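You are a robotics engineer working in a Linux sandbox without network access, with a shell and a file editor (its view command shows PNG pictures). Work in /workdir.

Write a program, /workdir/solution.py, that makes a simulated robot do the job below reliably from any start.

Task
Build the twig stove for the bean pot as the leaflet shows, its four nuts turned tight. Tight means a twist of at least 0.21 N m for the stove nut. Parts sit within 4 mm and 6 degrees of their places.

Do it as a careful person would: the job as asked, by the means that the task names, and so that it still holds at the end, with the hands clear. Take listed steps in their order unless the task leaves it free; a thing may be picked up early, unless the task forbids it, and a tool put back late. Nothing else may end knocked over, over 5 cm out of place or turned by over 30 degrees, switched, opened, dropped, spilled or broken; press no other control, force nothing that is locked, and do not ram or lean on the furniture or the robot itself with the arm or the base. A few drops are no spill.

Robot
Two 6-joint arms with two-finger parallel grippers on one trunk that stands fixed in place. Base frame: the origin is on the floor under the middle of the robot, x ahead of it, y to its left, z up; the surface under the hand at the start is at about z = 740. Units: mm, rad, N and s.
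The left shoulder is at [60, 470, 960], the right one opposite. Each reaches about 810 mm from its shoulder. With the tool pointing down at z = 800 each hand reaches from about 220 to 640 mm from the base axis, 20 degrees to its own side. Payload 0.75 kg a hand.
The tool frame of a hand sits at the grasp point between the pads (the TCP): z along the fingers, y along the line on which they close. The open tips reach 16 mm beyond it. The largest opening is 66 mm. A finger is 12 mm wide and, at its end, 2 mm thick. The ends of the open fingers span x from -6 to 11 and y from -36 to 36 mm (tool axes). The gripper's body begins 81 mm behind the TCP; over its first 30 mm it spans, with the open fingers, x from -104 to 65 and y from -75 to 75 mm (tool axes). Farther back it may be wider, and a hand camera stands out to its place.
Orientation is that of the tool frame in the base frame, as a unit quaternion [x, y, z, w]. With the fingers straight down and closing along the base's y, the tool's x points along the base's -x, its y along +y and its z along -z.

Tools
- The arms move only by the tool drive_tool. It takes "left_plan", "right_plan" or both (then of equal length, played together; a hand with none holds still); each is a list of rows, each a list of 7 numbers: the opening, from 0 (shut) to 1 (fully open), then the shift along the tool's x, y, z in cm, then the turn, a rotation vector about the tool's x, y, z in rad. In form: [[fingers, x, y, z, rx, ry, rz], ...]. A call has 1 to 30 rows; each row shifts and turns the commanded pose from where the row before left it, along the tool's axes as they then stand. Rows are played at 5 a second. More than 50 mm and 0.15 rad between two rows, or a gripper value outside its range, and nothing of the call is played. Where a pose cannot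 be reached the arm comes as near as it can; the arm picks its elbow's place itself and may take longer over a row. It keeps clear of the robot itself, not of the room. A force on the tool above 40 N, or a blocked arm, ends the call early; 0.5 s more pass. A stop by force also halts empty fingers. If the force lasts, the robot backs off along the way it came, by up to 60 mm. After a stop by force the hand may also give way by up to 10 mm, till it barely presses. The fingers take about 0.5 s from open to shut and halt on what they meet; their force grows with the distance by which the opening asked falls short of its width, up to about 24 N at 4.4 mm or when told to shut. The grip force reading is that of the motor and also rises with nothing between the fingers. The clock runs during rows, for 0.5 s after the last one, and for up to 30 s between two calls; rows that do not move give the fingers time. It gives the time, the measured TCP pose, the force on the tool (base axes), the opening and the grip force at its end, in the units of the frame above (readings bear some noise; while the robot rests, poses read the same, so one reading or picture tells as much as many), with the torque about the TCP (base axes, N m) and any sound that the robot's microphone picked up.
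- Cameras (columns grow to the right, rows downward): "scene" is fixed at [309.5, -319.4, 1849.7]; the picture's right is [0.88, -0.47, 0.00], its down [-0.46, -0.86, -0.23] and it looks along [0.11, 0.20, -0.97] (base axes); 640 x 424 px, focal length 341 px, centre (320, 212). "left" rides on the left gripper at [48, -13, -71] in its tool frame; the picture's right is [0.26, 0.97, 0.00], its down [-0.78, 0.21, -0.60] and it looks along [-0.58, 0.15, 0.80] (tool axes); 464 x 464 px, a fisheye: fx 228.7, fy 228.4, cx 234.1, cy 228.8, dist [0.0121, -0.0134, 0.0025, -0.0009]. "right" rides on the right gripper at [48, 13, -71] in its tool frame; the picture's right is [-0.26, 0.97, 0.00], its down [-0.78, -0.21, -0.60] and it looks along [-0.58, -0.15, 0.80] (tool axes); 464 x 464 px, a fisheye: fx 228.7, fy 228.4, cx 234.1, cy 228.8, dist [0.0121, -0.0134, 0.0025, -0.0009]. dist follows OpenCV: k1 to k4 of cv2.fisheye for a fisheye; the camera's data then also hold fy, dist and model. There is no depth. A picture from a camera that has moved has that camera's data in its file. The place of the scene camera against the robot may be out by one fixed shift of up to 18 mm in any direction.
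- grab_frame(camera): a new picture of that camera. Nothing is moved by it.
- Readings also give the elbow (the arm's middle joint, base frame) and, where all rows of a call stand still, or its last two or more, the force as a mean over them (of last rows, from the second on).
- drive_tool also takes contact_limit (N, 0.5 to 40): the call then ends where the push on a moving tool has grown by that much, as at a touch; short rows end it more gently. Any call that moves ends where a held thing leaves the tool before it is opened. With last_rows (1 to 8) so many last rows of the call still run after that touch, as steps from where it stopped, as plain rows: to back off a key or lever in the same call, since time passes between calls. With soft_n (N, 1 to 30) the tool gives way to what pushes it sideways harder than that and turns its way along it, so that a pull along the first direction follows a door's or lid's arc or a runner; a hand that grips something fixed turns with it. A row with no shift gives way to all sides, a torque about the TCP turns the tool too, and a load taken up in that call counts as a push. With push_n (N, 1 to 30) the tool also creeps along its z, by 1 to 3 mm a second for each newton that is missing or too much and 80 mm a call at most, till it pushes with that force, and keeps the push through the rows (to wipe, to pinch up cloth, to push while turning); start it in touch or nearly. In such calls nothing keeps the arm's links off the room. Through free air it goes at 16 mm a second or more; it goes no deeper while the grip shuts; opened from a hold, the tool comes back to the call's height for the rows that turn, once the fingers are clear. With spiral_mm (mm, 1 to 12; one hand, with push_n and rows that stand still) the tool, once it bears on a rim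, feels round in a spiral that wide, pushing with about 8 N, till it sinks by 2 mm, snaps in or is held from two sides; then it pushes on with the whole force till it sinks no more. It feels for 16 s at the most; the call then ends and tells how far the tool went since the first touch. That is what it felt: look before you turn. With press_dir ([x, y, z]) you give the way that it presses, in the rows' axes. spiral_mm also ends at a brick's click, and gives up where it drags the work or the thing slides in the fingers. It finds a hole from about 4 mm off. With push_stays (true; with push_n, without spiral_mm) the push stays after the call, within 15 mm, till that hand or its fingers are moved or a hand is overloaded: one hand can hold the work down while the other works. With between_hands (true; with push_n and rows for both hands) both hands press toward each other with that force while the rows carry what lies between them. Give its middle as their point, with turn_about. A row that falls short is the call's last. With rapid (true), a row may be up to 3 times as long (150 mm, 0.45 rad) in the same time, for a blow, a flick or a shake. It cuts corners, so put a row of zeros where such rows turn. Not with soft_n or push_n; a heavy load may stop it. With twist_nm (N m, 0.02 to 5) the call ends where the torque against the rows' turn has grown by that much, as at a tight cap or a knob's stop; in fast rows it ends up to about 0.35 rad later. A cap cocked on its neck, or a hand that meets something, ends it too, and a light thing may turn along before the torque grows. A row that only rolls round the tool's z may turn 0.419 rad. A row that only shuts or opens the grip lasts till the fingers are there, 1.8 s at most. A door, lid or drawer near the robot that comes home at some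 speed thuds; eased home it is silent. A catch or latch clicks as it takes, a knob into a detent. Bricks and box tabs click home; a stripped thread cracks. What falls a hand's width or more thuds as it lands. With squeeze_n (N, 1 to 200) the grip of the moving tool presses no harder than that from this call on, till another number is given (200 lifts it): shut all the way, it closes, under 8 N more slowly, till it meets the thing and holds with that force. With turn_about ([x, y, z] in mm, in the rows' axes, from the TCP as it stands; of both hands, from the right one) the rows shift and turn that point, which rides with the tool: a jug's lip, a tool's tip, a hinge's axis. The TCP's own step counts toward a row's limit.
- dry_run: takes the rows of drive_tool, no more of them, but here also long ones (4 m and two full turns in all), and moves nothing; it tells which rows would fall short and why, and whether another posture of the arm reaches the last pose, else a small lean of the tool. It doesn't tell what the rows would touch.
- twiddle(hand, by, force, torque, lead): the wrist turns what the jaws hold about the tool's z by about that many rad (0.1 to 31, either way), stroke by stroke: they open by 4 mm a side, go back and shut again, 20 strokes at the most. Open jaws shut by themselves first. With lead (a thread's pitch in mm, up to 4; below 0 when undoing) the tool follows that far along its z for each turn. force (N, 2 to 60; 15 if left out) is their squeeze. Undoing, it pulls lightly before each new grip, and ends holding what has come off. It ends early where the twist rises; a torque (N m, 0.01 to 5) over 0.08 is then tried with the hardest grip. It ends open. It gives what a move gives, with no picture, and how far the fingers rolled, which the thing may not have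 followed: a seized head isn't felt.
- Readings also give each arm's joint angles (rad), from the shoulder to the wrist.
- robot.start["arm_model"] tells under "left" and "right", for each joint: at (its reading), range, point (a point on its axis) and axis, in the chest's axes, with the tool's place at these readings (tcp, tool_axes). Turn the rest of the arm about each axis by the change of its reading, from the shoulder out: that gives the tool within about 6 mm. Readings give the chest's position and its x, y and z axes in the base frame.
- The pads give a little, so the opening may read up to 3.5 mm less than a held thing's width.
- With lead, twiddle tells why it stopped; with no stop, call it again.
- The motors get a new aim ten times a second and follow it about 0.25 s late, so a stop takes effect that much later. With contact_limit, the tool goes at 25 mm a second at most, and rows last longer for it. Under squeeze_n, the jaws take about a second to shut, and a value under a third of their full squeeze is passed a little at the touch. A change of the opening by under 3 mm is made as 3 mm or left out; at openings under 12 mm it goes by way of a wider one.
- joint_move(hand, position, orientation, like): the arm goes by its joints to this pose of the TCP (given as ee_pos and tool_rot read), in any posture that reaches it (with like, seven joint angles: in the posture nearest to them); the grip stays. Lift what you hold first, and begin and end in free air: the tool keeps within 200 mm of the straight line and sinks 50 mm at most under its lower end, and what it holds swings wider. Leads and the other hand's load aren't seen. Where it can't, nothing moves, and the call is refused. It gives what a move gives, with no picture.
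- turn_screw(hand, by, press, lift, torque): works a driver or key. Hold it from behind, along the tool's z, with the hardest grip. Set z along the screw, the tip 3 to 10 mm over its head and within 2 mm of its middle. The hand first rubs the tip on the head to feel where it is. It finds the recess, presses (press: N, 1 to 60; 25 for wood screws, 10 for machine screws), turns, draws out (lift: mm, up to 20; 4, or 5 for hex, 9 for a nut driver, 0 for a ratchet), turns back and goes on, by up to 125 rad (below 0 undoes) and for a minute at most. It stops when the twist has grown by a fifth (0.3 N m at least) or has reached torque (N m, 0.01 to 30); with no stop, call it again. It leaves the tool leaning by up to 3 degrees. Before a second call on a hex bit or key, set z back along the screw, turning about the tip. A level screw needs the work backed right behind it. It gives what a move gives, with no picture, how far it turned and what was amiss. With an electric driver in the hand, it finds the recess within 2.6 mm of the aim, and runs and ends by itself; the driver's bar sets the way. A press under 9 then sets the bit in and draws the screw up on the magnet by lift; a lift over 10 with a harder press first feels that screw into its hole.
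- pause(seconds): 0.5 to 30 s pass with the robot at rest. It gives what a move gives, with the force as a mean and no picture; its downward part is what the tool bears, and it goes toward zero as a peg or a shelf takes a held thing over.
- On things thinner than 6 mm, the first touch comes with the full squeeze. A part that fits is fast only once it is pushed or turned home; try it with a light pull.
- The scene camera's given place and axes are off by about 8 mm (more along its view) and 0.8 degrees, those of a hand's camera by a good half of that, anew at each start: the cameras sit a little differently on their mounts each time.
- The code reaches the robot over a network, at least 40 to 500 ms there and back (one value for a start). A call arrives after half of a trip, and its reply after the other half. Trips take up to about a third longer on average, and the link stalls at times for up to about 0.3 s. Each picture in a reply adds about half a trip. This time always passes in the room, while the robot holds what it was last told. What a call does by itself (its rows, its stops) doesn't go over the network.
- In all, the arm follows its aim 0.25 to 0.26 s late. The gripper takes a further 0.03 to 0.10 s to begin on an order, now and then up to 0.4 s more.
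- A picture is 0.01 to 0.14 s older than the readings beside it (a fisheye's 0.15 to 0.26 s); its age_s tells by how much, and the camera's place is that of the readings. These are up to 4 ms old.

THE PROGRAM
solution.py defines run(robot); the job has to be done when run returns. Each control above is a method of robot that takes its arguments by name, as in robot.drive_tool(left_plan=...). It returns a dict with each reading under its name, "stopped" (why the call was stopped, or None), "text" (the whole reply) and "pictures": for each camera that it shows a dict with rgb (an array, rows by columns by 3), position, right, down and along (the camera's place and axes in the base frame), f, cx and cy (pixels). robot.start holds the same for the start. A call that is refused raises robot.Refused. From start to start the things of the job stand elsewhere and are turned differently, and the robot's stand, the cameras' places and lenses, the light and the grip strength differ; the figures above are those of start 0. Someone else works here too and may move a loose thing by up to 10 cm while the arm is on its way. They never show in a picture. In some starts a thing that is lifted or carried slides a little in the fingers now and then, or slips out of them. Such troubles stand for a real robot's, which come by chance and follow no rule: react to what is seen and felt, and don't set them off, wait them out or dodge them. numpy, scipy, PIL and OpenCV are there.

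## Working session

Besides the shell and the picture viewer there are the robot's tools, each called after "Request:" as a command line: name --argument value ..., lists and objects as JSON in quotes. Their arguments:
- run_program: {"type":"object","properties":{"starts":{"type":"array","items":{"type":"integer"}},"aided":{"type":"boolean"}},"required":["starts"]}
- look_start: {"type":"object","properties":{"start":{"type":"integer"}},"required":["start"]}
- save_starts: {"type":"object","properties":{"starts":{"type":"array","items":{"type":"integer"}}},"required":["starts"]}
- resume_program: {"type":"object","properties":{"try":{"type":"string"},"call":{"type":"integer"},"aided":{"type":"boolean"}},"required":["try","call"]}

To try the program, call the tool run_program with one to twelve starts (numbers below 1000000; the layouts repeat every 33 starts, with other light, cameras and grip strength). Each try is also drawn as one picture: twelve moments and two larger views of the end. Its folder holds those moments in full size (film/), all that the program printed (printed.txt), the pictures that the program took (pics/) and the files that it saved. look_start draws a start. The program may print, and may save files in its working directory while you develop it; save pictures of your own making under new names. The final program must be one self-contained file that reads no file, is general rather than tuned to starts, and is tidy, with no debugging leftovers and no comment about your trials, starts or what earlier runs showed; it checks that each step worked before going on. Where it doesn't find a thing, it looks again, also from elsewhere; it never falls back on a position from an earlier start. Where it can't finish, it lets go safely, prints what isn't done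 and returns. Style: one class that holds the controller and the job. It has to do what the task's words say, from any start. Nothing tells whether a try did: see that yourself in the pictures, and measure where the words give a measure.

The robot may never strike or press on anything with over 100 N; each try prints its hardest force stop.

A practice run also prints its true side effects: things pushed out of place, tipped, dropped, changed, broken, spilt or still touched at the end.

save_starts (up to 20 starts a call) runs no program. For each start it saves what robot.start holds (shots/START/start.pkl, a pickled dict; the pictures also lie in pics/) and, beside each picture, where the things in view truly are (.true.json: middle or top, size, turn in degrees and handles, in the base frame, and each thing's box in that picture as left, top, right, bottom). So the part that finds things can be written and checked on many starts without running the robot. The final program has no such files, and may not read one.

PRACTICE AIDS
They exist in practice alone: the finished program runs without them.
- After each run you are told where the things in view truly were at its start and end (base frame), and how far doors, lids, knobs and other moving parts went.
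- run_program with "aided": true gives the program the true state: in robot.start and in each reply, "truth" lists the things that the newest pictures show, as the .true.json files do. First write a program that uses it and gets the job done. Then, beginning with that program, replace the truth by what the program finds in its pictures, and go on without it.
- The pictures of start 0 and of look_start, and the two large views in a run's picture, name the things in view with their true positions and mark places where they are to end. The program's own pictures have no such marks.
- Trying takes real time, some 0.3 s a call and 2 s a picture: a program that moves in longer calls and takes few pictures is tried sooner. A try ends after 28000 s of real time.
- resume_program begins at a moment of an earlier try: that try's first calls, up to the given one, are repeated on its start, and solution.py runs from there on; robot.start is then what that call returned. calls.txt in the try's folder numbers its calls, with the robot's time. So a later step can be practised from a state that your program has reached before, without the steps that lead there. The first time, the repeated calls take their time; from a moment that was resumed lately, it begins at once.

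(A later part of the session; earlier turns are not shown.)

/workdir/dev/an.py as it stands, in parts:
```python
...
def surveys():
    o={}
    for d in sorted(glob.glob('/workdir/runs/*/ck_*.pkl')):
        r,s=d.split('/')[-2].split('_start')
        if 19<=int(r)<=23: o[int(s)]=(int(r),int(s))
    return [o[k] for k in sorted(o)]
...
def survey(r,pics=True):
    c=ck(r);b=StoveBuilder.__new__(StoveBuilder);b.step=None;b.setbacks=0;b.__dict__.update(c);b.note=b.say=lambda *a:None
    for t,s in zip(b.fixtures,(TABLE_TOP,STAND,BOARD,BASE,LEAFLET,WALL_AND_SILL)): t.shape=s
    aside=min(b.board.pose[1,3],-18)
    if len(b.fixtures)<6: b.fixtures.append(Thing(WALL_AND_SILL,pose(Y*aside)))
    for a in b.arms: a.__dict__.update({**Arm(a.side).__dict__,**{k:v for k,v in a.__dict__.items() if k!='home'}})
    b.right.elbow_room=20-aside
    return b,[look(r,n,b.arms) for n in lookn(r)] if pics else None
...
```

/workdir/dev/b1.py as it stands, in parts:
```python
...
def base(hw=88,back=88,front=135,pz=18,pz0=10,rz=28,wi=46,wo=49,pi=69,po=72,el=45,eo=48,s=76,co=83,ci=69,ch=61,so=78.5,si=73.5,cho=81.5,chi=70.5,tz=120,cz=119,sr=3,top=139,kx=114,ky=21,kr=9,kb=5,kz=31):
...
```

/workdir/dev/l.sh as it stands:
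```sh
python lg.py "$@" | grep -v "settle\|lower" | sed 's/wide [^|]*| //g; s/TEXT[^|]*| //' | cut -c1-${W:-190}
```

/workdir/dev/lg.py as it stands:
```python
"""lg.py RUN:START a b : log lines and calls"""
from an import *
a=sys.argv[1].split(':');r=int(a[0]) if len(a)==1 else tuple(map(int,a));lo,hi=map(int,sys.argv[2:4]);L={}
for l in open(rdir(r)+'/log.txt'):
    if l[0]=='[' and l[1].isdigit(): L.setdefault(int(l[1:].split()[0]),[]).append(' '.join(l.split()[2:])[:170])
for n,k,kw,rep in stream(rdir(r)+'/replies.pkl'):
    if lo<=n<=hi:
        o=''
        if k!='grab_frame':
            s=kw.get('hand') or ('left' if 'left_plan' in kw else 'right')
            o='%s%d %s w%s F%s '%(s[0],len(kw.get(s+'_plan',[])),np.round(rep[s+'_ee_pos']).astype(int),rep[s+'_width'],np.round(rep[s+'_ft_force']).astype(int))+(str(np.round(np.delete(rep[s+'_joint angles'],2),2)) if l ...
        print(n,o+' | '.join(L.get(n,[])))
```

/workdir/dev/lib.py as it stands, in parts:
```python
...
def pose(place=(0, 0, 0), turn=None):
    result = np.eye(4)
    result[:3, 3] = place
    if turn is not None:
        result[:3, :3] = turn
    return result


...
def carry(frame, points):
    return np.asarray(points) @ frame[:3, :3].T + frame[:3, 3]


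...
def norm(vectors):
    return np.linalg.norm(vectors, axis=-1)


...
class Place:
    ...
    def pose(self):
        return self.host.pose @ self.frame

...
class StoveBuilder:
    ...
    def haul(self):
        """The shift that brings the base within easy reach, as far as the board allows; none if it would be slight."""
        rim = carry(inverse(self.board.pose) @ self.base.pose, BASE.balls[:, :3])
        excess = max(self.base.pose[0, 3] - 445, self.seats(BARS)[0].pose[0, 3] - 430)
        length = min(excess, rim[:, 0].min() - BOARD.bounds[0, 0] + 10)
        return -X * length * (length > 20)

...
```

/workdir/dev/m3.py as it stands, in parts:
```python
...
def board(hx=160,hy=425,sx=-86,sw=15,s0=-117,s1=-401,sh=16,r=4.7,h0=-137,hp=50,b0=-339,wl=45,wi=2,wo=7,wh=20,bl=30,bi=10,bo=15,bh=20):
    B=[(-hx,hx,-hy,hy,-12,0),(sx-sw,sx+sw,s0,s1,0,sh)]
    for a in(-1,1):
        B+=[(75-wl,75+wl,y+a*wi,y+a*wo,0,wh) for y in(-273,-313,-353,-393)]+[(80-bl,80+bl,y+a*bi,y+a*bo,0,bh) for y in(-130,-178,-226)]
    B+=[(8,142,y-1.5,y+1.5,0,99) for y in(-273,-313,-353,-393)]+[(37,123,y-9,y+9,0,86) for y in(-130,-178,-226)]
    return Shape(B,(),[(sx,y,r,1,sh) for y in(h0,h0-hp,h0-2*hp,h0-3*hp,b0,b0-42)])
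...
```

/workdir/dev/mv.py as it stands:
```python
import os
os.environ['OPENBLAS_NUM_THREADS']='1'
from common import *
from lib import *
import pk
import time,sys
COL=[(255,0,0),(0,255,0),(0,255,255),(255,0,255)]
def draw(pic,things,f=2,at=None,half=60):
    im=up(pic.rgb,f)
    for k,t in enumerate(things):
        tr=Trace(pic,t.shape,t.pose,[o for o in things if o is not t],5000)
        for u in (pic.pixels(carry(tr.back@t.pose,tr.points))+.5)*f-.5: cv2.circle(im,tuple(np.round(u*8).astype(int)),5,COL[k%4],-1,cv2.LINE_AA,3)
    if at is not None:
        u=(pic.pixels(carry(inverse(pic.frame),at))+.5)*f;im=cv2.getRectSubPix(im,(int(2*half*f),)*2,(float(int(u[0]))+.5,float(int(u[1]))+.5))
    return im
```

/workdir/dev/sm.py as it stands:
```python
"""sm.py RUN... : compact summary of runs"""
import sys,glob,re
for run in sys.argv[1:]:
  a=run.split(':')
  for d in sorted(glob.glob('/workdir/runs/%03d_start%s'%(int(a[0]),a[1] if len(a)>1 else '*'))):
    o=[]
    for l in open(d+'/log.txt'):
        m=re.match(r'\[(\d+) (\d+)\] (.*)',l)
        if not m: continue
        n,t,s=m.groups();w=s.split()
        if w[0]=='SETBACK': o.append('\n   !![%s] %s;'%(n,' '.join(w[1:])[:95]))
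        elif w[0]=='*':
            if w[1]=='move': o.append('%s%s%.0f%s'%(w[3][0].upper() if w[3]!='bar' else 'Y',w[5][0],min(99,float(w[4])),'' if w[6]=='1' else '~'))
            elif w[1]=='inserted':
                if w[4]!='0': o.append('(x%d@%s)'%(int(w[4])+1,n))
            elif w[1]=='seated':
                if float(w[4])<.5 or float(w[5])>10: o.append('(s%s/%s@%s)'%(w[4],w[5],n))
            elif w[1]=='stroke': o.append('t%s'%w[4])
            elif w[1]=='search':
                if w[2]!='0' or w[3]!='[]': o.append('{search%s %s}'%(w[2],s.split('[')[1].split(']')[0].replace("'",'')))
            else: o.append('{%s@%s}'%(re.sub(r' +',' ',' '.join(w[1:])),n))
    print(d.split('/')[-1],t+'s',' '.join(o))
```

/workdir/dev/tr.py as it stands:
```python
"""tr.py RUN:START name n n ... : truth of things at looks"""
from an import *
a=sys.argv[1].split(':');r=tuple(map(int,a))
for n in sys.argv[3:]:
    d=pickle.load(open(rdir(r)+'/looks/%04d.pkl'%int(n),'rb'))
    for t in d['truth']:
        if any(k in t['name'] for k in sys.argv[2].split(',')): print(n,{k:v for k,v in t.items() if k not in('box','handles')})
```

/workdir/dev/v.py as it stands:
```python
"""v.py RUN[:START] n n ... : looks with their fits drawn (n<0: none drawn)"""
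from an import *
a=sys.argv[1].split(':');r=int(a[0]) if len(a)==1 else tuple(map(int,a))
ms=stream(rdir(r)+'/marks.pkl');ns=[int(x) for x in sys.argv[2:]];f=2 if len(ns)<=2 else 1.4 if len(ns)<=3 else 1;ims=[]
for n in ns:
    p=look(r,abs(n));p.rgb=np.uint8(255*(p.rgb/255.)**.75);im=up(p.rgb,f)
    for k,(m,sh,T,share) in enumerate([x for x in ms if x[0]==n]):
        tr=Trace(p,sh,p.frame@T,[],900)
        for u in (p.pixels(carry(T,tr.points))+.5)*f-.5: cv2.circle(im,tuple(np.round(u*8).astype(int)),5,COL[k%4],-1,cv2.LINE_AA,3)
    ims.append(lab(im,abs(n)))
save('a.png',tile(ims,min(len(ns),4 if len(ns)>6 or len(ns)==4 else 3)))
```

```bash
cd /workdir/dev; python lg.py 50:61 326 347 j | cut -c1-200; python v.py 50:61 279 328 333
```

```text
326 r30 [554   9 960] w17.7 F[-5 -4 -2] [ 0.63  0.96  0.54  0.57  1.1  -0.89]
327 r6 [566  17 882] w17.7 F[-6 -4 -1] [ 0.63  1.11  0.51  0.61  1.   -0.96]CHECKPOINT hover | joints [ 0.63 1.11 0.51 0.61 1. -0.96]
328 wide 0.7 0.7 [-1.3 0. 0.7 -0.5 -0.2 -0.2] | hold 17.7 0.7 652 3.54 [-0.6 0.6 -1.1 0.5 -0.8 -0.2] | wide 0.58 0.58 [-4.6 -0.6 1.2 -0.6 0.4 0.5] | drift 0.58 2567.0 6.26 [-4.9 -0.5 1.5 -0.5 0.6 0.4]
329 r7 [561  19 876] w17.7 F[-16 -11  -2] [ 0.63  1.14  0.46  0.6   1.04 -0.94]settle [1.56 2.45 5.53]
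330 r6 [561  19 875] w17.7 F[-15 -11  -2] [ 0.63  1.17  0.4   0.59  1.08 -0.92]settle [2.12 3.97 6.18]
331 r9 [558  11 874] w17.8 F[-9 -7  5] [ 0.62  1.17  0.38  0.57  1.14 -0.88]settle [ 8.56 14.47 6.57]
332 r1 [558  11 874] w17.7 F[11  5 10] [ 0.62  1.18  0.38  0.57  1.14 -0.88]settle [ 8.51 14.22 6.58]
333 wide 0.67 0.8 [ 4.4 -1.4 -1.5 -1. -3.4 -0.8] | hold 17.7 0.8 392 1.01 [ 0.5 -0.1 0.2 1.3 -4.3 -0.1] | wide 0.63 0.63 [-2.4 1.8 0.4 -0.3 0.2 0.5] | drift 0.63 2793.43 3.75 [-2.4 1.7 0.3 -0.4 0.2 0.
334 r5 [553   3 876] w17.9 F[-22 -17   5] [ 0.63  1.17  0.37  0.52  1.2  -0.86]lower 15.2 [ 13.64 26.68 -12.63] [-21.6 -17.2 4.9]
335 r1 [553   4 879] w17.8 F[-20 -16   4] [ 0.63  1.16  0.36  0.52  1.2  -0.85]lower 12.2 [ 13.25 25.09 -14.99] [-19.8 -16.1 4.3]
336 r1 [553   6 873] w17.9 F[-5 -7 10] [ 0.63  1.17  0.37  0.52  1.19 -0.86]lower 9.2 [13.65 23.11 -9.37] [-5.2 -6.9 9.7]
337 r1 [554   6 875] w17.8 F[-18 -14   4] [ 0.63  1.17  0.37  0.53  1.18 -0.87]lower 6.2 [ 12.35 21.64 -10.89] [-17.6 -13.8 3.9]
338 r1 [554   9 880] w17.8 F[-8 -8  5] [ 0.64  1.17  0.36  0.52  1.19 -0.86]lower 3.2 [ 12.29 19.14 -16.12] [-8.4 -7.6 5.3]
339 r29 [554   5 897] w17.8 F[-13 -10  -1] [ 0.63  1.15  0.33  0.51  1.23 -0.84]TEXT stops so far: 1, the hardest at 40 N / stopped in row 12 (right hand): the force on the tool passed its limit at 40
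340 r3 [554  -1 877] w17.8 F[-8 -5 -2] [ 0.62  1.16  0.38  0.52  1.21 -0.86]TEXT stops so far: 1, the hardest at 40 N
341 r10 [547 -13 882] w19.0 F[10  6 -6] [ 0.62  1.12  0.42  0.5   1.27 -0.85]TEXT stops so far: 1, the hardest at 40 N
342 r0 [547 -16 896] w18.9 F[ 3  1 -8] [ 0.61  1.1   0.4   0.49  1.29 -0.82]TEXT stops so far: 1, the hardest at 40 N
343 r23 [548 -25 896] w18.8 F[ 4  4 -2] [ 0.6   1.1   0.41  0.48  1.32 -0.82]TEXT stops so far: 2, the hardest at 40 N / stopped in row 4 (right hand): the force on the tool passed its limit at 40 N (
344 r3 [547 -25 899] w18.6 F[-12  -9  -4] [ 0.6   1.09  0.41  0.48  1.32 -0.82]TEXT stops so far: 2, the hardest at 40 N
345 r9 [544 -35 934] w18.0 F[ 1  0 -6] [ 0.6   1.04  0.38  0.47  1.4  -0.78]TEXT stops so far: 2, the hardest at 40 N
346 r0 [547 -38 930] w17.9 F[19 12 -1] [ 0.59  1.03  0.42  0.47  1.37 -0.8 ]TEXT stops so far: 2, the hardest at 40 N
347 r22 [ 358 -452  961] w17.7 F[1 1 1] [ 0.04 -0.16  2.08  0.04  1.19  0.03]TEXT stops so far: 2, the hardest at 40 N
```

View /workdir/view/a.png

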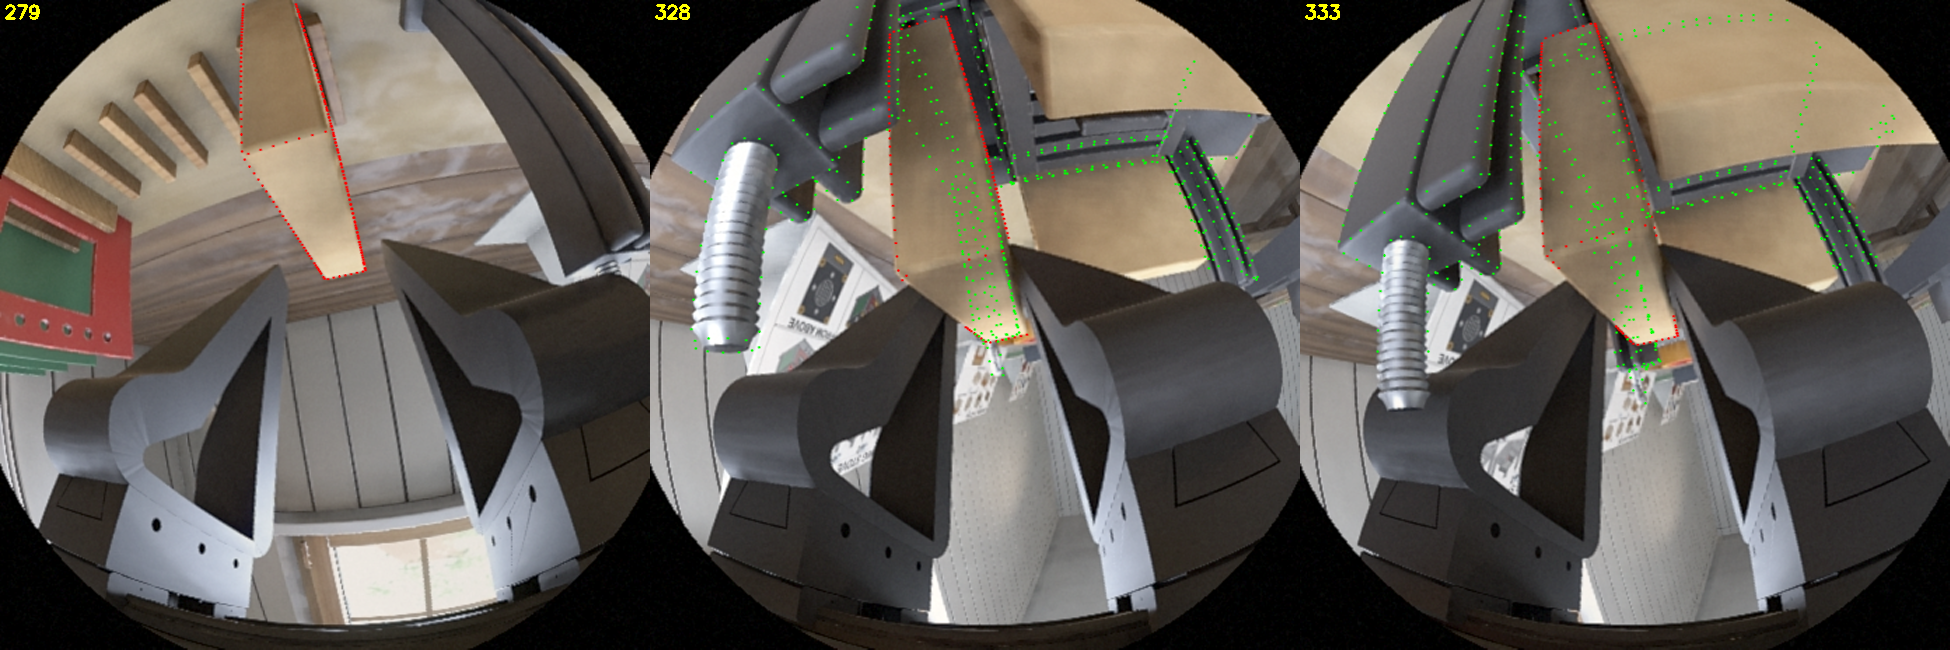

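```bash
cd /workdir/dev; cat q23.py; cat an.py | head -80; cat q18.py
```

```text
"""effort map over base places"""
from an import *
from multiprocessing import Pool
def work(a):
    x,y,yaw=a
    b=state((49,61),131);b.parts=[]
    for arm in b.arms: arm.errors=np.zeros(10)
    b.base.pose=at(x,y,752,yaw);b.board.pose=at(x+20,y,752);b.fixtures[4].pose=b.board.pose
    o=[]
    for kind,i in ((BRICKS,0),(WALLS,0),(WALLS,1),(WALLS,2),(TOPS,0)):
        part=Thing(kind.shape,pose(),kind);o.append(b.putting(part,b.seats(kind)[i]).min(1))
    return a,np.array(o)
if __name__=='__main__':
    xs=(445,460,475,490,505);ys=(-160,-120,-80,-40,-20,0,20,40,80);R=dict(Pool(7).map(work,[(x,y,w) for x in xs for y in ys for w in(-8,0,8)]))
    f=lambda v:'%2d'%min(round(min(v,99)),99) if np.isfinite(v) else ' -'
    for w in (-8,0,8):
        print('yaw',w,'  (back brick, back wall | left wall by r, top by l)')
        for x in xs: print(x,' | '.join(f(R[x,y,w][0].min())+' '+f(R[x,y,w][1].min())+'lr'[R[x,y,w][1].argmin()]+f(R[x,y,w][2,1])+' '+f(R[x,y,w][4,0]) for y in ys))
"""offline analysis of Dev runs"""
from mv import *
def rdir(run): return glob.glob(f'/workdir/runs/{run:03d}_*' if isinstance(run,int) else f'/workdir/runs/{run[0]:03d}_start{run[1]}')[0]
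def lookn(run): return [int(f[-8:-4]) for f in sorted(glob.glob(rdir(run)+'/looks/*.pkl'))]
def look(run,n,arms=None):
    d=pickle.load(open(rdir(run)+'/looks/%04d.pkl'%n,'rb'));p=Picture(d['data']);a=Arm(d['side']);a.errors=d['errors'];a.mount=d['mount'];a.joints=d['joints'];a.width=d['width']
    if arms: b=arms[d['side']=='right'];a.errors=b.errors;a.mount=b.mount
    p.arm=a;p.joints=d['joints'];p.frame=a.tool@a.mount;p.n=n;p.truth=d['truth']
    for piece in Hand(d['width']).pieces(): p.cover(carry(inverse(a.mount),piece))
    return p
def stream(path):
    f=open(path,'rb');o=[]
    try:
        while 1: o.append(pickle.load(f))
    except Exception: return o
def ck(run,n=None):
    fs=sorted(glob.glob(rdir(run)+'/ck_*.pkl'),key=lambda f:int(f.split('_')[-1][:-4]))
    return pickle.load(open(fs[-1] if n is None else fs[0] if n==0 else rdir(run)+'/ck_%d.pkl'%n,'rb'))
def lab(im,t):
    im=np.ascontiguousarray(im).copy();cv2.putText(im,str(t),(4,18),0,.6,(255,255,0),2);return im
def surveys():
    o={}
    for d in sorted(glob.glob('/workdir/runs/*/ck_*.pkl')):
        r,s=d.split('/')[-2].split('_start')
        if 19<=int(r)<=23: o[int(s)]=(int(r),int(s))
    return [o[k] for k in sorted(o)]
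def filepic(f):
    d=json.load(open(f[:-4]+'.json'));d['rgb']=cv2.imread(f)[...,::-1];return Picture(d)
def survey(r,pics=True):
    c=ck(r);b=StoveBuilder.__new__(StoveBuilder);b.step=None;b.setbacks=0;b.__dict__.update(c);b.note=b.say=lambda *a:None
    for t,s in zip(b.fixtures,(TABLE_TOP,STAND,BOARD,BASE,LEAFLET,WALL_AND_SILL)): t.shape=s
    aside=min(b.board.pose[1,3],-18)
    if len(b.fixtures)<6: b.fixtures.append(Thing(WALL_AND_SILL,pose(Y*aside)))
    for a in b.arms: a.__dict__.update({**Arm(a.side).__dict__,**{k:v for k,v in a.__dict__.items() if k!='home'}})
    b.right.elbow_room=20-aside
    return b,[look(r,n,b.arms) for n in lookn(r)] if pics else None
def truths(r):
    seen={}
    for n,k,kw,rep in stream(rdir(r)+'/replies.pkl'):
        for t in rep.get('truth') or []:
            if not any(u['name']==t['name'] and norm(np.subtract(u['centre'],t['centre']))<6 for u in seen.values()): seen[len(seen)]=t
    return list(seen.values())
def state(run,n=None):
    b=StoveBuilder.__new__(StoveBuilder);b.__dict__.update(ck(run,n));b.note=b.say=lambda *a:None;b.mark=lambda *a:None
    return b
from an import *
from multiprocessing import Pool
def load(r):
    b,_=survey(r,0);b.parts=pickle.load(open('/tmp/parts%d.pkl'%r[1],'rb'))
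    for p in b.parts: p.kind=next(k for k in STEPS if k.name==p.kind.name);p.shape=p.kind.shape;p.fitted=False
    b.in_work=None
    return b
def one(r):
    b=load(r);t0=time.time();o=['%d'%r[1]]
    def move(part,places):
        c,a,t,w=b.first_move(part,places);L='Y' if part.kind is BARS else part.kind.name.split()[1][0].upper()
        if np.isinf(c): o.append('%s!!(%.0f)'%(L,b.taking(part)[0].min()));raise Setback()
        hold=inverse(t)@part.pose
        E=[b.effort(a,p.over(p.pose,p.fall)@part.kind.folds@inverse(hold),min(w+10,66),p.entry+10-p.fall,b.things(part)).min()+p.onward for p in places]
        p=places[int(np.argmin(E))];part.pose=p.pose
        o.append('%s%s%.0f%s%s'%(L,a.side[0],c,'~'*bool(p.onward),'?!'*bool(np.isinf(min(E)))))
        if p.onward: o[-1]+=str(carry(inverse(b.board.pose),part.middle)[:2].round().astype(int).tolist())
        if part.kind is TOPS: o[-1]+='[%.0f %.2f %.2f]'%(np.arccos(-t[2,2])/DEG,a.overload(a.solve(t),7,(t@hold)[:3,3]),min(a.overload(a.solve(p.pose@f@inverse(hold)),7,p.pose[:3,3]) for f in TOPS.folds))
    b.move=move;b.tighten=lambda n,s:o.append('t%d'%len(b.stroke(s)[1]));b.checkpoint=lambda *a:None
    try: b.make_room()
    except Setback: pass
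    b.base.pose=pose(b.haul())@b.base.pose;o.append('|')
    for b.step in STEPS:
        while b.loose(b.step):
            try: b.fit_next()
            except Setback:
                p,s=b.next_pair(b.loose(b.step),b.vacant(b.step));p.pose=s.pose;p.fitted=True;o.append('XX')
    return ' '.join(x for x in o if x[2:] not in('0','1','2') or x[0]=='t' and int(x[1:])<8)+' %ds'%(time.time()-t0)
if __name__=='__main__':
    for o in Pool(2).imap(one,[x for x in surveys() if (len(sys.argv)<2 or x[1] in map(int,sys.argv[1:])) and x[1]!=63]): print(o,flush=True)
```

```bash
cd /workdir/dev; ls /tmp/parts*.pkl | wc -l; cat > /tmp/e.py <<'E'
from an import *
for r in surveys():
    b,_=survey(r,0);b.parts=[]
    yaw=lambda T:np.arctan2(T[1,0],T[0,0])/DEG
    h=b.haul();p=b.base.pose[:3,3]+h
    bb=carry(pose(h)@b.base.pose,(59,0,0));
    print(r[1],'board %4.0f %4.0f %3.0f'%(*b.board.pose[:2,3],yaw(b.board.pose)),'base %4.0f %4.0f %4.0f'%(*b.base.pose[:2,3],yaw(b.base.pose)),'haul %3.0f'%-h[0],'-> %4.0f %4.0f'%tuple(p[:2]),'rL %3.0f'%norm(p[:2]-(60,470)),'rR back %3.0f'%norm(bb[:2]-(60,-470)),'top rack r %3.0f'%norm(carry(b.board.pose,(60,328,0))[:2]-(60,470)))
E
python - < /tmp/e.py
```

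```text
33
33 board  430  -64  -1 base  490  -64   -1 haul  45 ->  445  -64 rL 659 rR back 601 top rack r 482
34 board  437   -1   1 base  498    0    1 haul  53 ->  445    0 rL 607 rR back 647 top rack r 455
35 board  485  -11  -1 base  545  -12   -1 haul  96 ->  450  -12 rL 620 rR back 641 top rack r 513
36 board  384  -59   0 base  445  -58    0 haul  -0 ->  445  -58 rL 653 rR back 605 top rack r 433
37 board  387 -111  -0 base  447 -111   -0 haul   0 ->  447 -111 rL 698 rR back 572 top rack r 464
38 board  432  -55  -2 base  492  -57   -2 haul  47 ->  445  -57 rL 652 rR back 605 top rack r 484
39 board  381 -102   1 base  441 -101    1 haul  -0 ->  441 -101 rL 687 rR back 575 top rack r 448
40 board  478   -6   0 base  538   -6    0 haul  93 ->  445   -6 rL 612 rR back 642 top rack r 500
41 board  383  -12   0 base  443  -12    0 haul  -0 ->  443  -12 rL 616 rR back 637 top rack r 410
42 board  484 -106   0 base  545 -106    0 haul  96 ->  449 -106 rL 695 rR back 577 top rack r 544
43 board  384 -108   0 base  379  -97 -178 haul  63 ->  317  -97 rL 623 rR back 421 top rack r 458
44 board  382    4  -1 base  442    3   -1 haul  -0 ->  442    3 rL 603 rR back 647 top rack r 410
45 board  377  -55   1 base  438  -54    1 haul  -0 ->  438  -54 rL 646 rR back 604 top rack r 421
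46 board  426  -56   0 base  486  -56   -0 haul  41 ->  445  -56 rL 652 rR back 607 top rack r 469
47 board  383   -6  -2 base  443   -8   -2 haul  -0 ->  443   -8 rL 613 rR back 638 top rack r 423
48 board  386   -9  -0 base  446   -9   -0 haul   0 ->  446   -9 rL 615 rR back 640 top rack r 416
49 board  427  -63  -1 base  488  -64   -1 haul  43 ->  445  -64 rL 658 rR back 601 top rack r 478
50 board  480  -23  -0 base  540  -23   -0 haul  95 ->  445  -23 rL 625 rR back 630 top rack r 507
51 board  483  -63   1 base  422  -55   -1 haul  -0 ->  422  -55 rL 638 rR back 590 top rack r 519
52 board  383  -65   0 base  443  -64    0 haul  -0 ->  443  -64 rL 658 rR back 600 top rack r 435
53 board  480  -17  -1 base  541  -17   -1 haul  96 ->  445  -17 rL 621 rR back 633 top rack r 513
54 board  417  -49  -2 base  477  -51   -2 haul  32 ->  445  -51 rL 648 rR back 609 top rack r 468
55 board  418 -169   3 base  478 -167    3 haul  33 ->  445 -167 rL 744 rR back 539 top rack r 508
56 board  478  -58   0 base  538  -57    0 haul  93 ->  445  -57 rL 653 rR back 607 top rack r 516
57 board  384  -94   1 base  444  -93    1 haul  -0 ->  444  -93 rL 682 rR back 582 top rack r 448
58 board  422  -58  -0 base  482  -58   -0 haul  37 ->  445  -58 rL 654 rR back 605 top rack r 468
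59 board  433  -11  -0 base  492  -11   -0 haul  47 ->  445  -11 rL 616 rR back 639 top rack r 459
60 board  384  -56   0 base  444  -56    0 haul  -0 ->  444  -56 rL 651 rR back 607 top rack r 432
61 board  517   20  -2 base  577   18   -2 haul  96 ->  481   18 rL 618 rR back 683 top rack r 542
62 board  486  -13  -0 base  546  -13   -0 haul  95 ->  450  -13 rL 621 rR back 641 top rack r 512
63 board  377  -55   1 base  437  -54    1 haul  -0 ->  437  -54 rL 646 rR back 603 top rack r 422
64 board  465  -52  -3 base  525  -55   -3 haul  80 ->  445  -55 rL 651 rR back 606 top rack r 520
65 board  382   -9  -2 base  442  -11   -2 haul  -0 ->  442  -11 rL 614 rR back 634 top rack r 424
```

```bash
cd /workdir/dev; cat q25.py; python q25.py 50 49 48 47 2>&1 | cut -c1-220 | head -30; python sm.py 50:42 | cut -c1-900
```

```text
"""top placements"""
from an import *
for d in sorted(sum((glob.glob('/workdir/runs/%03d_*'%int(a)) for a in sys.argv[1:]),[])):
    r=tuple(map(int,d.split('/')[-1].split('_start')));on=False;n0=None
    for l in open(d+'/log.txt'):
        if l[0]!='[' or not l[1].isdigit(): continue
        n=int(l[1:].split()[0])
        if 'move stove top' in l: on=True
        if on and 'hover' in l: n0=n
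        if n0 and ('inserted' in l or 'SETBACK' in l): break
    if not n0: continue
    b=state(r,n0);k=int(b.right.load is not None);a=b.arms[k]
    print(r,b.base.pose[:2,3].round(),'over %.2f'%a.overload(a.target,7,a.load.middle),'tilt %.0f'%(np.arccos(-a.tool[2,2])/DEG),'target',a.target,a.joints-a.target)
    M=[(m,x[k]) for m,x in stream(d+'/moves.pkl') if n0<=m<=n][:12]
    print('   sh ',' '.join('%.3f/%+.3f'%(x[1][1],x[0][1]-x[1][1]) for m,x in M))
    print('   z  ',' '.join('%.0f'%carry(a.tool_at(x[1]),a.hold[:3,3])[2] for m,x in M))
(49, 43) [ 323. -106.] over 0.18 tilt 24 target [-1.18  0.7   1.01  0.28  1.11  2.26] [-0.   -0.    0.   -0.    0.    0.01]
   sh  0.699/-0.019 0.705/-0.024 0.705/-0.023 0.706/-0.022 0.706/-0.021 0.707/-0.018 0.708/-0.016 0.712/-0.018 0.716/-0.019 0.722/-0.021 0.724/-0.020 0.725/-0.018
   z   908 902 901 898 894 893 891 886 883 876 874 873
(49, 51) [421. -55.] over 0.17 tilt 24 target [-0.98  0.67  1.11 -0.19  0.98 -2.47] [-0.    0.   -0.02 -0.    0.01 -0.01]
   sh  0.668/-0.026 0.671/-0.024 0.671/-0.026 0.671/-0.024 0.672/-0.024 0.686/-0.027 0.685/-0.026 0.687/-0.025 0.691/-0.024 0.693/-0.022 0.700/-0.025 0.700/-0.039
   z   903 897 891 896 897 891 889 885 883 880 876 871
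(50, 34) [460.  -9.] over 0.15 tilt 24 target [-0.88  0.66  1.1  -0.22  1.04 -2.33] [-0.   -0.01 -0.   -0.    0.01 -0.01]
   sh  0.649/-0.017 0.649/-0.070 0.666/-0.015 0.673/-0.017 0.675/-0.018 0.678/-0.017 0.685/-0.021 0.689/-0.021 0.689/-0.045 0.689/-0.030
   z   910 894 898 895 891 889 884 882 877 873
(50, 35) [455. -34.] over 0.19 tilt 22 target [-0.88  0.72  0.97 -0.22  1.15 -2.33] [-0.   -0.    0.    0.   -0.   -0.01]
   sh  0.718/-0.021 0.722/-0.020 0.723/-0.019 0.723/-0.035 0.722/-0.025 0.722/-0.016 0.723/-0.016 0.724/-0.016 0.723/-0.014 0.727/-0.037 0.727/-0.072 0.727/-0.068
   z   907 902 901 898 895 895 893 891 889 883 893 899
(50, 42) [ 453. -116.] over 0.40 tilt 34 target [-0.92  1.    0.5  -0.4   1.16 -2.39] [-0.01  0.03 -0.05  0.01  0.01 -0.03]
   sh  1.034/-0.058 1.063/-0.067 1.078/-0.111
   z   900 909 878
(50, 44) [443.   4.] over 0.09 tilt 17 target [-0.89  0.62  1.14 -0.13  1.12 -2.33] [-0.   -0.   -0.   -0.    0.   -0.01]
   sh  0.614/-0.018 0.615/-0.016 0.617/-0.016 0.620/-0.017 0.621/-0.015 0.625/-0.016 0.627/-0.015 0.629/-0.015 0.633/-0.015 0.638/-0.014 0.640/-0.013
   z   908 902 900 897 894 891 888 885 882 878 875
050_start42 799s {calibrated 36 [ 6 13 35]@37} Nl5~ Nr5~ {draw [-95.66 -0. -0. ] 0.05 right@81} {base 0.61 7019.16 [ 2. -5.9 -0.2 0. -0. -3.5]@106} Pl5~ Pr1 Gr4 Br0 Br0 Br0 Wr2 Wr2 (s0.58/35.83@309) Wr2 Fr0 Tl3 
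   !![370] stopped in row 5 (left hand): the force on the tool passed its limit at 40 N (the readings are ; 
   !![372] stopped in row 7 (left hand): the held thing left the tool; the commanded pose is now the measu; {base 0.2 2679.24 [-19.2 -79. -2. -0.2 0.1 14.6]@382} 
   !![382] the stove was not found again; {base 0.19 2413.12 [-16.8 -78.6 -2.4 0.1 0.2 14.2]@391} 
   !![391] the stove was not found again; {base 0.19 3335.38 [-0.2 4.9 0.4 -0.8 0.1 1.1]@400} 
   !![400] the stove was not found again; {base 0.2 3573.84 [ 0.2 0.9 2.9 0.9 -0.3 -0.3]@407} 
   !![407] the stove was not found again; {base 0.21 3121.57 [-0.7 1. 0.4 0.7 -0.2 0. ]@414} 
   !![414] the stove was not found again; {base 0.21 2797.79 [-1.2 -2.5 4.7 0.3 -0.2 -1.9]@421} 
   !![421] the stove was not found again;
```

```bash
cd /workdir/dev; python sm.py 50:35 | cut -c1-420; W=250 sh l.sh 50:35 312 348 | grep -v "^[0-9]* drift[^|]*$" | head -40
```

```text
050_start35 2834s {calibrated 38 [5 5 8]@38} Rr0~ Rr0~ Nl4~ {draw [-95.89 -0. -0. ] 1.31 right@113} {base 0.58 7063.88 [ 1.3 0.7 -0.1 0.1 -0.1 -0.9]@138} 
   !![138] the base is still too far off; {draw [-26. -0. -0.] 0.84 right@141} {base 0.61 7356.74 [-0.8 -0.4 0.8 -0.1 -0. 0.3]@162} Pl1 Gl1 
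   !![188] the fire grate has moved; {found fire grate 0.62 3692.04 [ -3. -14.8 1.2 -1.3 0.2 -0. ]@196} Gl2 Br1 (x4@263) Br1 Br2 Wr2 
   !![322] the stove wall can't be put down as it is held; Wr3 
   !![346] the stove wall is not where it was; {base 0.53 4887.83 [ 0. -0.2 -0.7 0.7 -0.1 0.1]@354} {found stove wall 0.68 721.23 [ 0.9 1.3 0.6 0.2 -0.1 -0.1]@359} Wl2 
   !![398] stopped in row 9 (left hand): the force on the tool passed its limit at 40 N (the readings are ; {base 0.64 4984.69 [ 0.2 -0.6 0.2 -0.9 0.3 -0.2]@407} 
   !![469] the stove wall does not go into its place; {base 0.65 4807.8 [-0.3 -0.2 0.2 -0. -0. -0. ]@477} 
   !![491] the stove is not where it was; {base 0.58 4967.14 [-0.2 0.7 -0.3 0.4 0. 0. ]@500} 
   !![552] the stove wall does not go into its place; {base 0.64 4976.59 [ 0.1 -0.9 1.5 -0.4 -0.6 -0. ]@561} (x2@595) (s0.65/25.18@598) Wl2 Wr2 Wr4 Fr0 Tl1 (x2@746) Nl0 (s0.82/18.17@773) t29 Nl1 t8 Nl1 t29 Nl3 t12 Rr0 Rr0 Rr1 Rr7~ Rr2 Yr1 
   !![1152] the twig bar has moved; {found twig bar 0.6 722.0 [ -8.2 -26.8 8.2 -1.6 124.3 128.3]@1159} Yr10~ 
   !![1164] stopped in row 7 (right hand): the force on the tool passed its limit at 40 N (the readings are; {found twig bar 0.6 746.0 [ -5.9 9.1 -6. 4.9 -16. 17.8]@1171} Yr12~ Yr9~ Yr10~ Yl99~ 
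   !![1234] no hand can take the twig bar to its place; {found twig bar 0.49 598.0 [1.2 4.5 1.5 2.6 1.1 0.4]@1241} Yr2 
   !![1243] the twig bar has moved; {found twig bar 0.55 694.0 [-1.7 29.3 28.2 87.6 -4.1 2.4]@1250} Yr5~
312 r1 [475 -86 858] w28.7 F[1 1 0] 
313 r9 [476 -84 906] w28.7 F[10 11 -1] 
314 drift 0.69 2189.7 0.44 [ 0.2 -0.6 0.5 -0.2 -0.1 0. ] | * seated fire brick 0.84 1.23 [ 0.7 -0.8 -0.8 0. 0.3 -0. ] | CHECKPOINT fitted fire brick | * move stove wall 1.57 right 1
315 r30 [ 561 -396  919] w18.6 F[11  3 -1] 
316 r7 [ 561 -399  878] w18.6 F[0 0 3] 
317 again stove wall 0.62 670.37 12.22 [-5.4 -3.1 -5.1 -2. 1.7 -0.2]
320 r1 [ 558 -397  844] w2.6 F[-3  0  3] gripped 2.6 3
321 r10 [ 559 -396  877] w2.6 F[ 2  1 -8] 
322 hold 2.6 0.8 599 5.73 [-1. -0.2 -6.4 -0.3 -2.5 -0.2] | put inf | SETBACK the stove wall can't be put down as it is held
323 r3 [ 559 -396  875] w2.6 F[-4  0  0] 
324 r9 [ 559 -396  911] w2.6 F[ 4  2 -8] 
325 r0 [ 559 -396  914] w2.6 F[12  3 -6] put 6.02
326 r30 [378 -30 969] w2.6 F[11 16 -1] CHECKPOINT hover | joints [ 0.95 0.69 0.83 -0.01 1.59 2.54]
327 hold 2.6 0.73 589 0.25 [-1.8 -0.1 -7.1 -0.1 -1.9 0. ] | drift 0.59 1688.15 2.29 [-1.3 0.9 0.9 -0. 0.5 0.1]
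331 hold 2.6 0.71 593 2.24 [-0.8 -0.4 -5.2 -0.3 -2.3 -0.2] | drift 0.59 1711.48 1.53 [-1.4 1.5 1.4 0.2 0.3 0.1]
338 hold 2.6 0.66 594 1.51 [-2. -0. -7.8 -0.2 -1.9 0.1] | drift 0.65 1700.03 0.82 [-1.2 1. 0.8 0.2 0.3 -0. ] | in 0 90.03 0.79 [-0.11 -0.43 0.15]
339 r21 [376 -28 869] w2.6 F[ 0 -1  0] 
341 hold 2.6 0.75 529 0.38 [-2. 0.1 -8.1 -0.2 -1.5 0.1] | drift 0.65 1953.06 1.04 [-0.4 1.5 1.3 0.2 -0.2 0. ] | down 0 4.94 1.46 [ 0.23 -0.63 0.11] | * inserted stove wall 0 4.94 1.46
342 r1 [376 -26 864] w13.6 F[4 6 1] 
343 r9 [376 -25 909] w13.6 F[ 0  1 -4] 
344 drift 0.65 2009.66 0.69 [-0.5 1.6 0.8 0.3 0. 0.1] | * seated stove wall 0.73 3.14 [ 0.7 0.9 2.3 0. -0. -0.2] | * move stove wall 3.02 right 1
345 r12 [375 -38 890] w18.6 F[0 2 3] 
346 again stove wall 0.42 774.51 83.11 [-3. 15.1 -4.3 8.7 -0. -0.3] | SETBACK the stove wall is not where it was
347 r3 [375 -41 886] w18.6 F[ 6  7 -2] 
348 r9 [376 -40 931] w18.6 F[ 1  1 -4] 
```

```bash
cd /workdir/dev; python v.py 50:35 317 322 346; python tr.py 50:35 "stove wall" 314 317 322 | cut -c1-250;  W=250 sh l.sh 50:35 359 425 | grep -v "^[0-9]* drift[^|]*$" | head -50
```

```text
314 {'name': 'stove wall', 'centre': [556.0, -401.0, 801.0], 'size': [134.0, 3.0, 99.0], 'yaw': 0.0, 'tilt': 3, 'foot_top_z': [752.0, 851.0]}
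314 {'name': 'stove wall', 'centre': [556.0, -361.0, 801.0], 'size': [134.0, 3.0, 99.0], 'yaw': 0.0, 'tilt': 3, 'foot_top_z': [752.0, 851.0]}
314 {'name': 'stove wall', 'centre': [556.0, -321.0, 801.0], 'size': [134.0, 3.0, 99.0], 'yaw': 0.0, 'tilt': 3, 'foot_top_z': [752.0, 851.0]}
317 {'name': 'stove wall', 'centre': [556.0, -401.0, 801.0], 'size': [134.0, 3.0, 99.0], 'yaw': 0.0, 'tilt': 3, 'foot_top_z': [752.0, 851.0]}
317 {'name': 'stove wall', 'centre': [556.0, -361.0, 801.0], 'size': [134.0, 3.0, 99.0], 'yaw': 0.0, 'tilt': 3, 'foot_top_z': [752.0, 851.0]}
317 {'name': 'stove wall', 'centre': [556.0, -321.0, 801.0], 'size': [134.0, 3.0, 99.0], 'yaw': 0.0, 'tilt': 3, 'foot_top_z': [752.0, 851.0]}
322 {'name': 'stove wall', 'centre': [556.0, -400.0, 834.0], 'size': [134.0, 3.0, 99.0], 'yaw': 0.0, 'tilt': 4, 'foot_top_z': [784.0, 884.0]}
322 {'name': 'stove wall', 'centre': [556.0, -361.0, 801.0], 'size': [134.0, 3.0, 99.0], 'yaw': 0.0, 'tilt': 3, 'foot_top_z': [752.0, 851.0]}
322 {'name': 'stove wall', 'centre': [556.0, -321.0, 801.0], 'size': [134.0, 3.0, 99.0], 'yaw': 0.0, 'tilt': 3, 'foot_top_z': [752.0, 851.0]}
359 drift 0.86 1104.26 1.44 [-1.3 0.8 -0.7 0.3 -0.1 0.1] | * found stove wall 0.68 721.23 [ 0.9 1.3 0.6 0.2 -0.1 -0.1] | in seat 0.0 0.0 0.0 | * move stove wall 2.36 left 1
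360 r12 [ 357 -455  964] w65.8 F[7 0 0] 
361 l19 [378 -17 892] w18.6 F[ 2 -1  3] 
362 again stove wall 0.6 842.06 9.8 [ 1.2 -1.1 7.7 -0.1 0.3 -0.1]
368 l1 [379 -15 876] w2.6 F[-6 10  2] gripped 2.6 3
369 l7 [379 -14 888] w2.6 F[ 2 -1 -8] 
370 hold 2.6 0.69 543 8.04 [-2. -1.1 -0.1 0.3 2.8 0. ] | put 2.06
371 l30 [416  20 998] w2.6 F[ 1 -2 -2] 
372 l26 [451  47 977] w2.6 F[2 0 2] CHECKPOINT hover | joints [-0.89 0.78 0.67 0.2 1.58 2.28]
373 hold 2.6 0.74 407 31.18 [-12.8 1.1 4.8 -5.8 4.7 -2.1] | drift 0.48 1532.32 3.21 [ 2.5 1.8 1.5 -0.2 -0.4 0.2]
378 hold 2.6 0.88 559 13.76 [-2.1 0.4 2. -5.6 -5.1 -2.2] | drift 0.57 1865.46 2.03 [ 2.4 1.5 1.8 -0.1 -0.1 -0. ]
382 l29 [450  41 975] w2.6 F[ 2 -3 -1] rubbed [ 1. 7.56 -3.2 ] [ 2.2 -3. -0.6]
383 hold 2.6 0.72 390 28.06 [ -4. -0.4 -4. -5.8 -18.3 -1.1] | drift 0.52 1021.94 2.64 [ 2.2 2.2 1.8 -0.1 -0. 0.1] | in 0 126.96 29.29 [ -0.76 -13.87 0.54]
388 hold 2.6 0.87 480 14.29 [-9.3 0.7 1.7 -5.3 -7.9 -3. ] | drift 0.53 855.15 4.26 [ 4.2 1.9 1.9 -0.2 -0.7 0.1]
395 hold 2.6 0.88 498 14.5 [ -7.4 0.6 -1. -5.1 -12.9 -3.4] | drift 0.46 939.23 10.46 [ 2.2 4. 4.6 0.8 -0.2 0.5] | in 1 94.39 5.53 [ 0.24 -5.08 -0.47]
396 l20 [449  56 887] w2.6 F[-16  13  14] 
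398 l29 [448  56 885] w2.6 F[ 1 -3  0] SETBACK stopped in row 9 (left hand): the force on the tool passed its limit at 40 N (the readings are from after the stop); the commanded pose is now the measured one
399 l3 [448  56 885] w2.6 F[ 1 -4 -1] TEXT stops so far: 1, the hardest at 40 N
400 l9 [447  57 911] w2.6 F[ 1 -2 -9] TEXT stops so far: 1, the hardest at 40 N
401 l0 [447  57 917] w2.6 F[ 2 -2 -9] TEXT stops so far: 1, the hardest at 40 N
402 l30 [ 399  415 1000] w2.6 F[ 9 -2 -2] TEXT stops so far: 1, the hardest at 40 N
403 l11 [346 458 958] w2.6 F[-2  0 -3] TEXT stops so far: 1, the hardest at 40 N
404 r15 [406 -85 990] w65.8 F[-7 -7 -3] TEXT stops so far: 1, the hardest at 40 N
406 r20 [329  -4 971] w65.8 F[-2 -6  0] TEXT stops so far: 1, the hardest at 40 N
407 drift 0.67 1149.0 0.35 [-1.3 0.1 -0.6 0.1 0.2 0. ] | * base 0.64 4984.69 [ 0.2 -0.6 0.2 -0.9 0.3 -0.2] | put 1.72
408 r16 [ 358 -454  962] w65.8 F[7 1 0] TEXT stops so far: 1, the hardest at 40 N
409 l30 [473 123 997] w2.6 F[-8  8 -5] TEXT stops so far: 1, the hardest at 40 N
410 l7 [452  50 973] w2.6 F[ 1 -2  0] CHECKPOINT hover | joints [-0.98 0.66 0.96 0.49 1.34 2.15]
411 hold 2.6 0.84 518 13.73 [-5. 0.6 1.4 -5.5 -5.6 -2.7] | drift 0.41 965.55 7.68 [ 3.8 2.5 2. 0.5 -0.9 0.3]
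415 hold 2.6 0.87 528 14.42 [-5.4 0.5 -0. -5.5 -4.8 -2.7] | drift 0.46 905.44 1.68 [ 2.3 1.5 1.4 0.2 -0.3 0.3]
421 hold 2.6 0.86 536 16.44 [ -3.1 0.2 -2.2 -5.6 -10. -2.4] | drift 0.45 1061.58 2.86 [ 2.8 0.7 2.9 0.1 -0.4 0.2] | in 0 99.33 8.14 [-0.75 -5.84 0.11]
424 hold 2.6 0.81 543 13.93 [-3.2 0.1 -2.5 -5.6 -9.9 -2.5] | drift 0.47 841.5 1.88 [ 2.9 1.8 1.3 0.2 -0.4 0.3]
```

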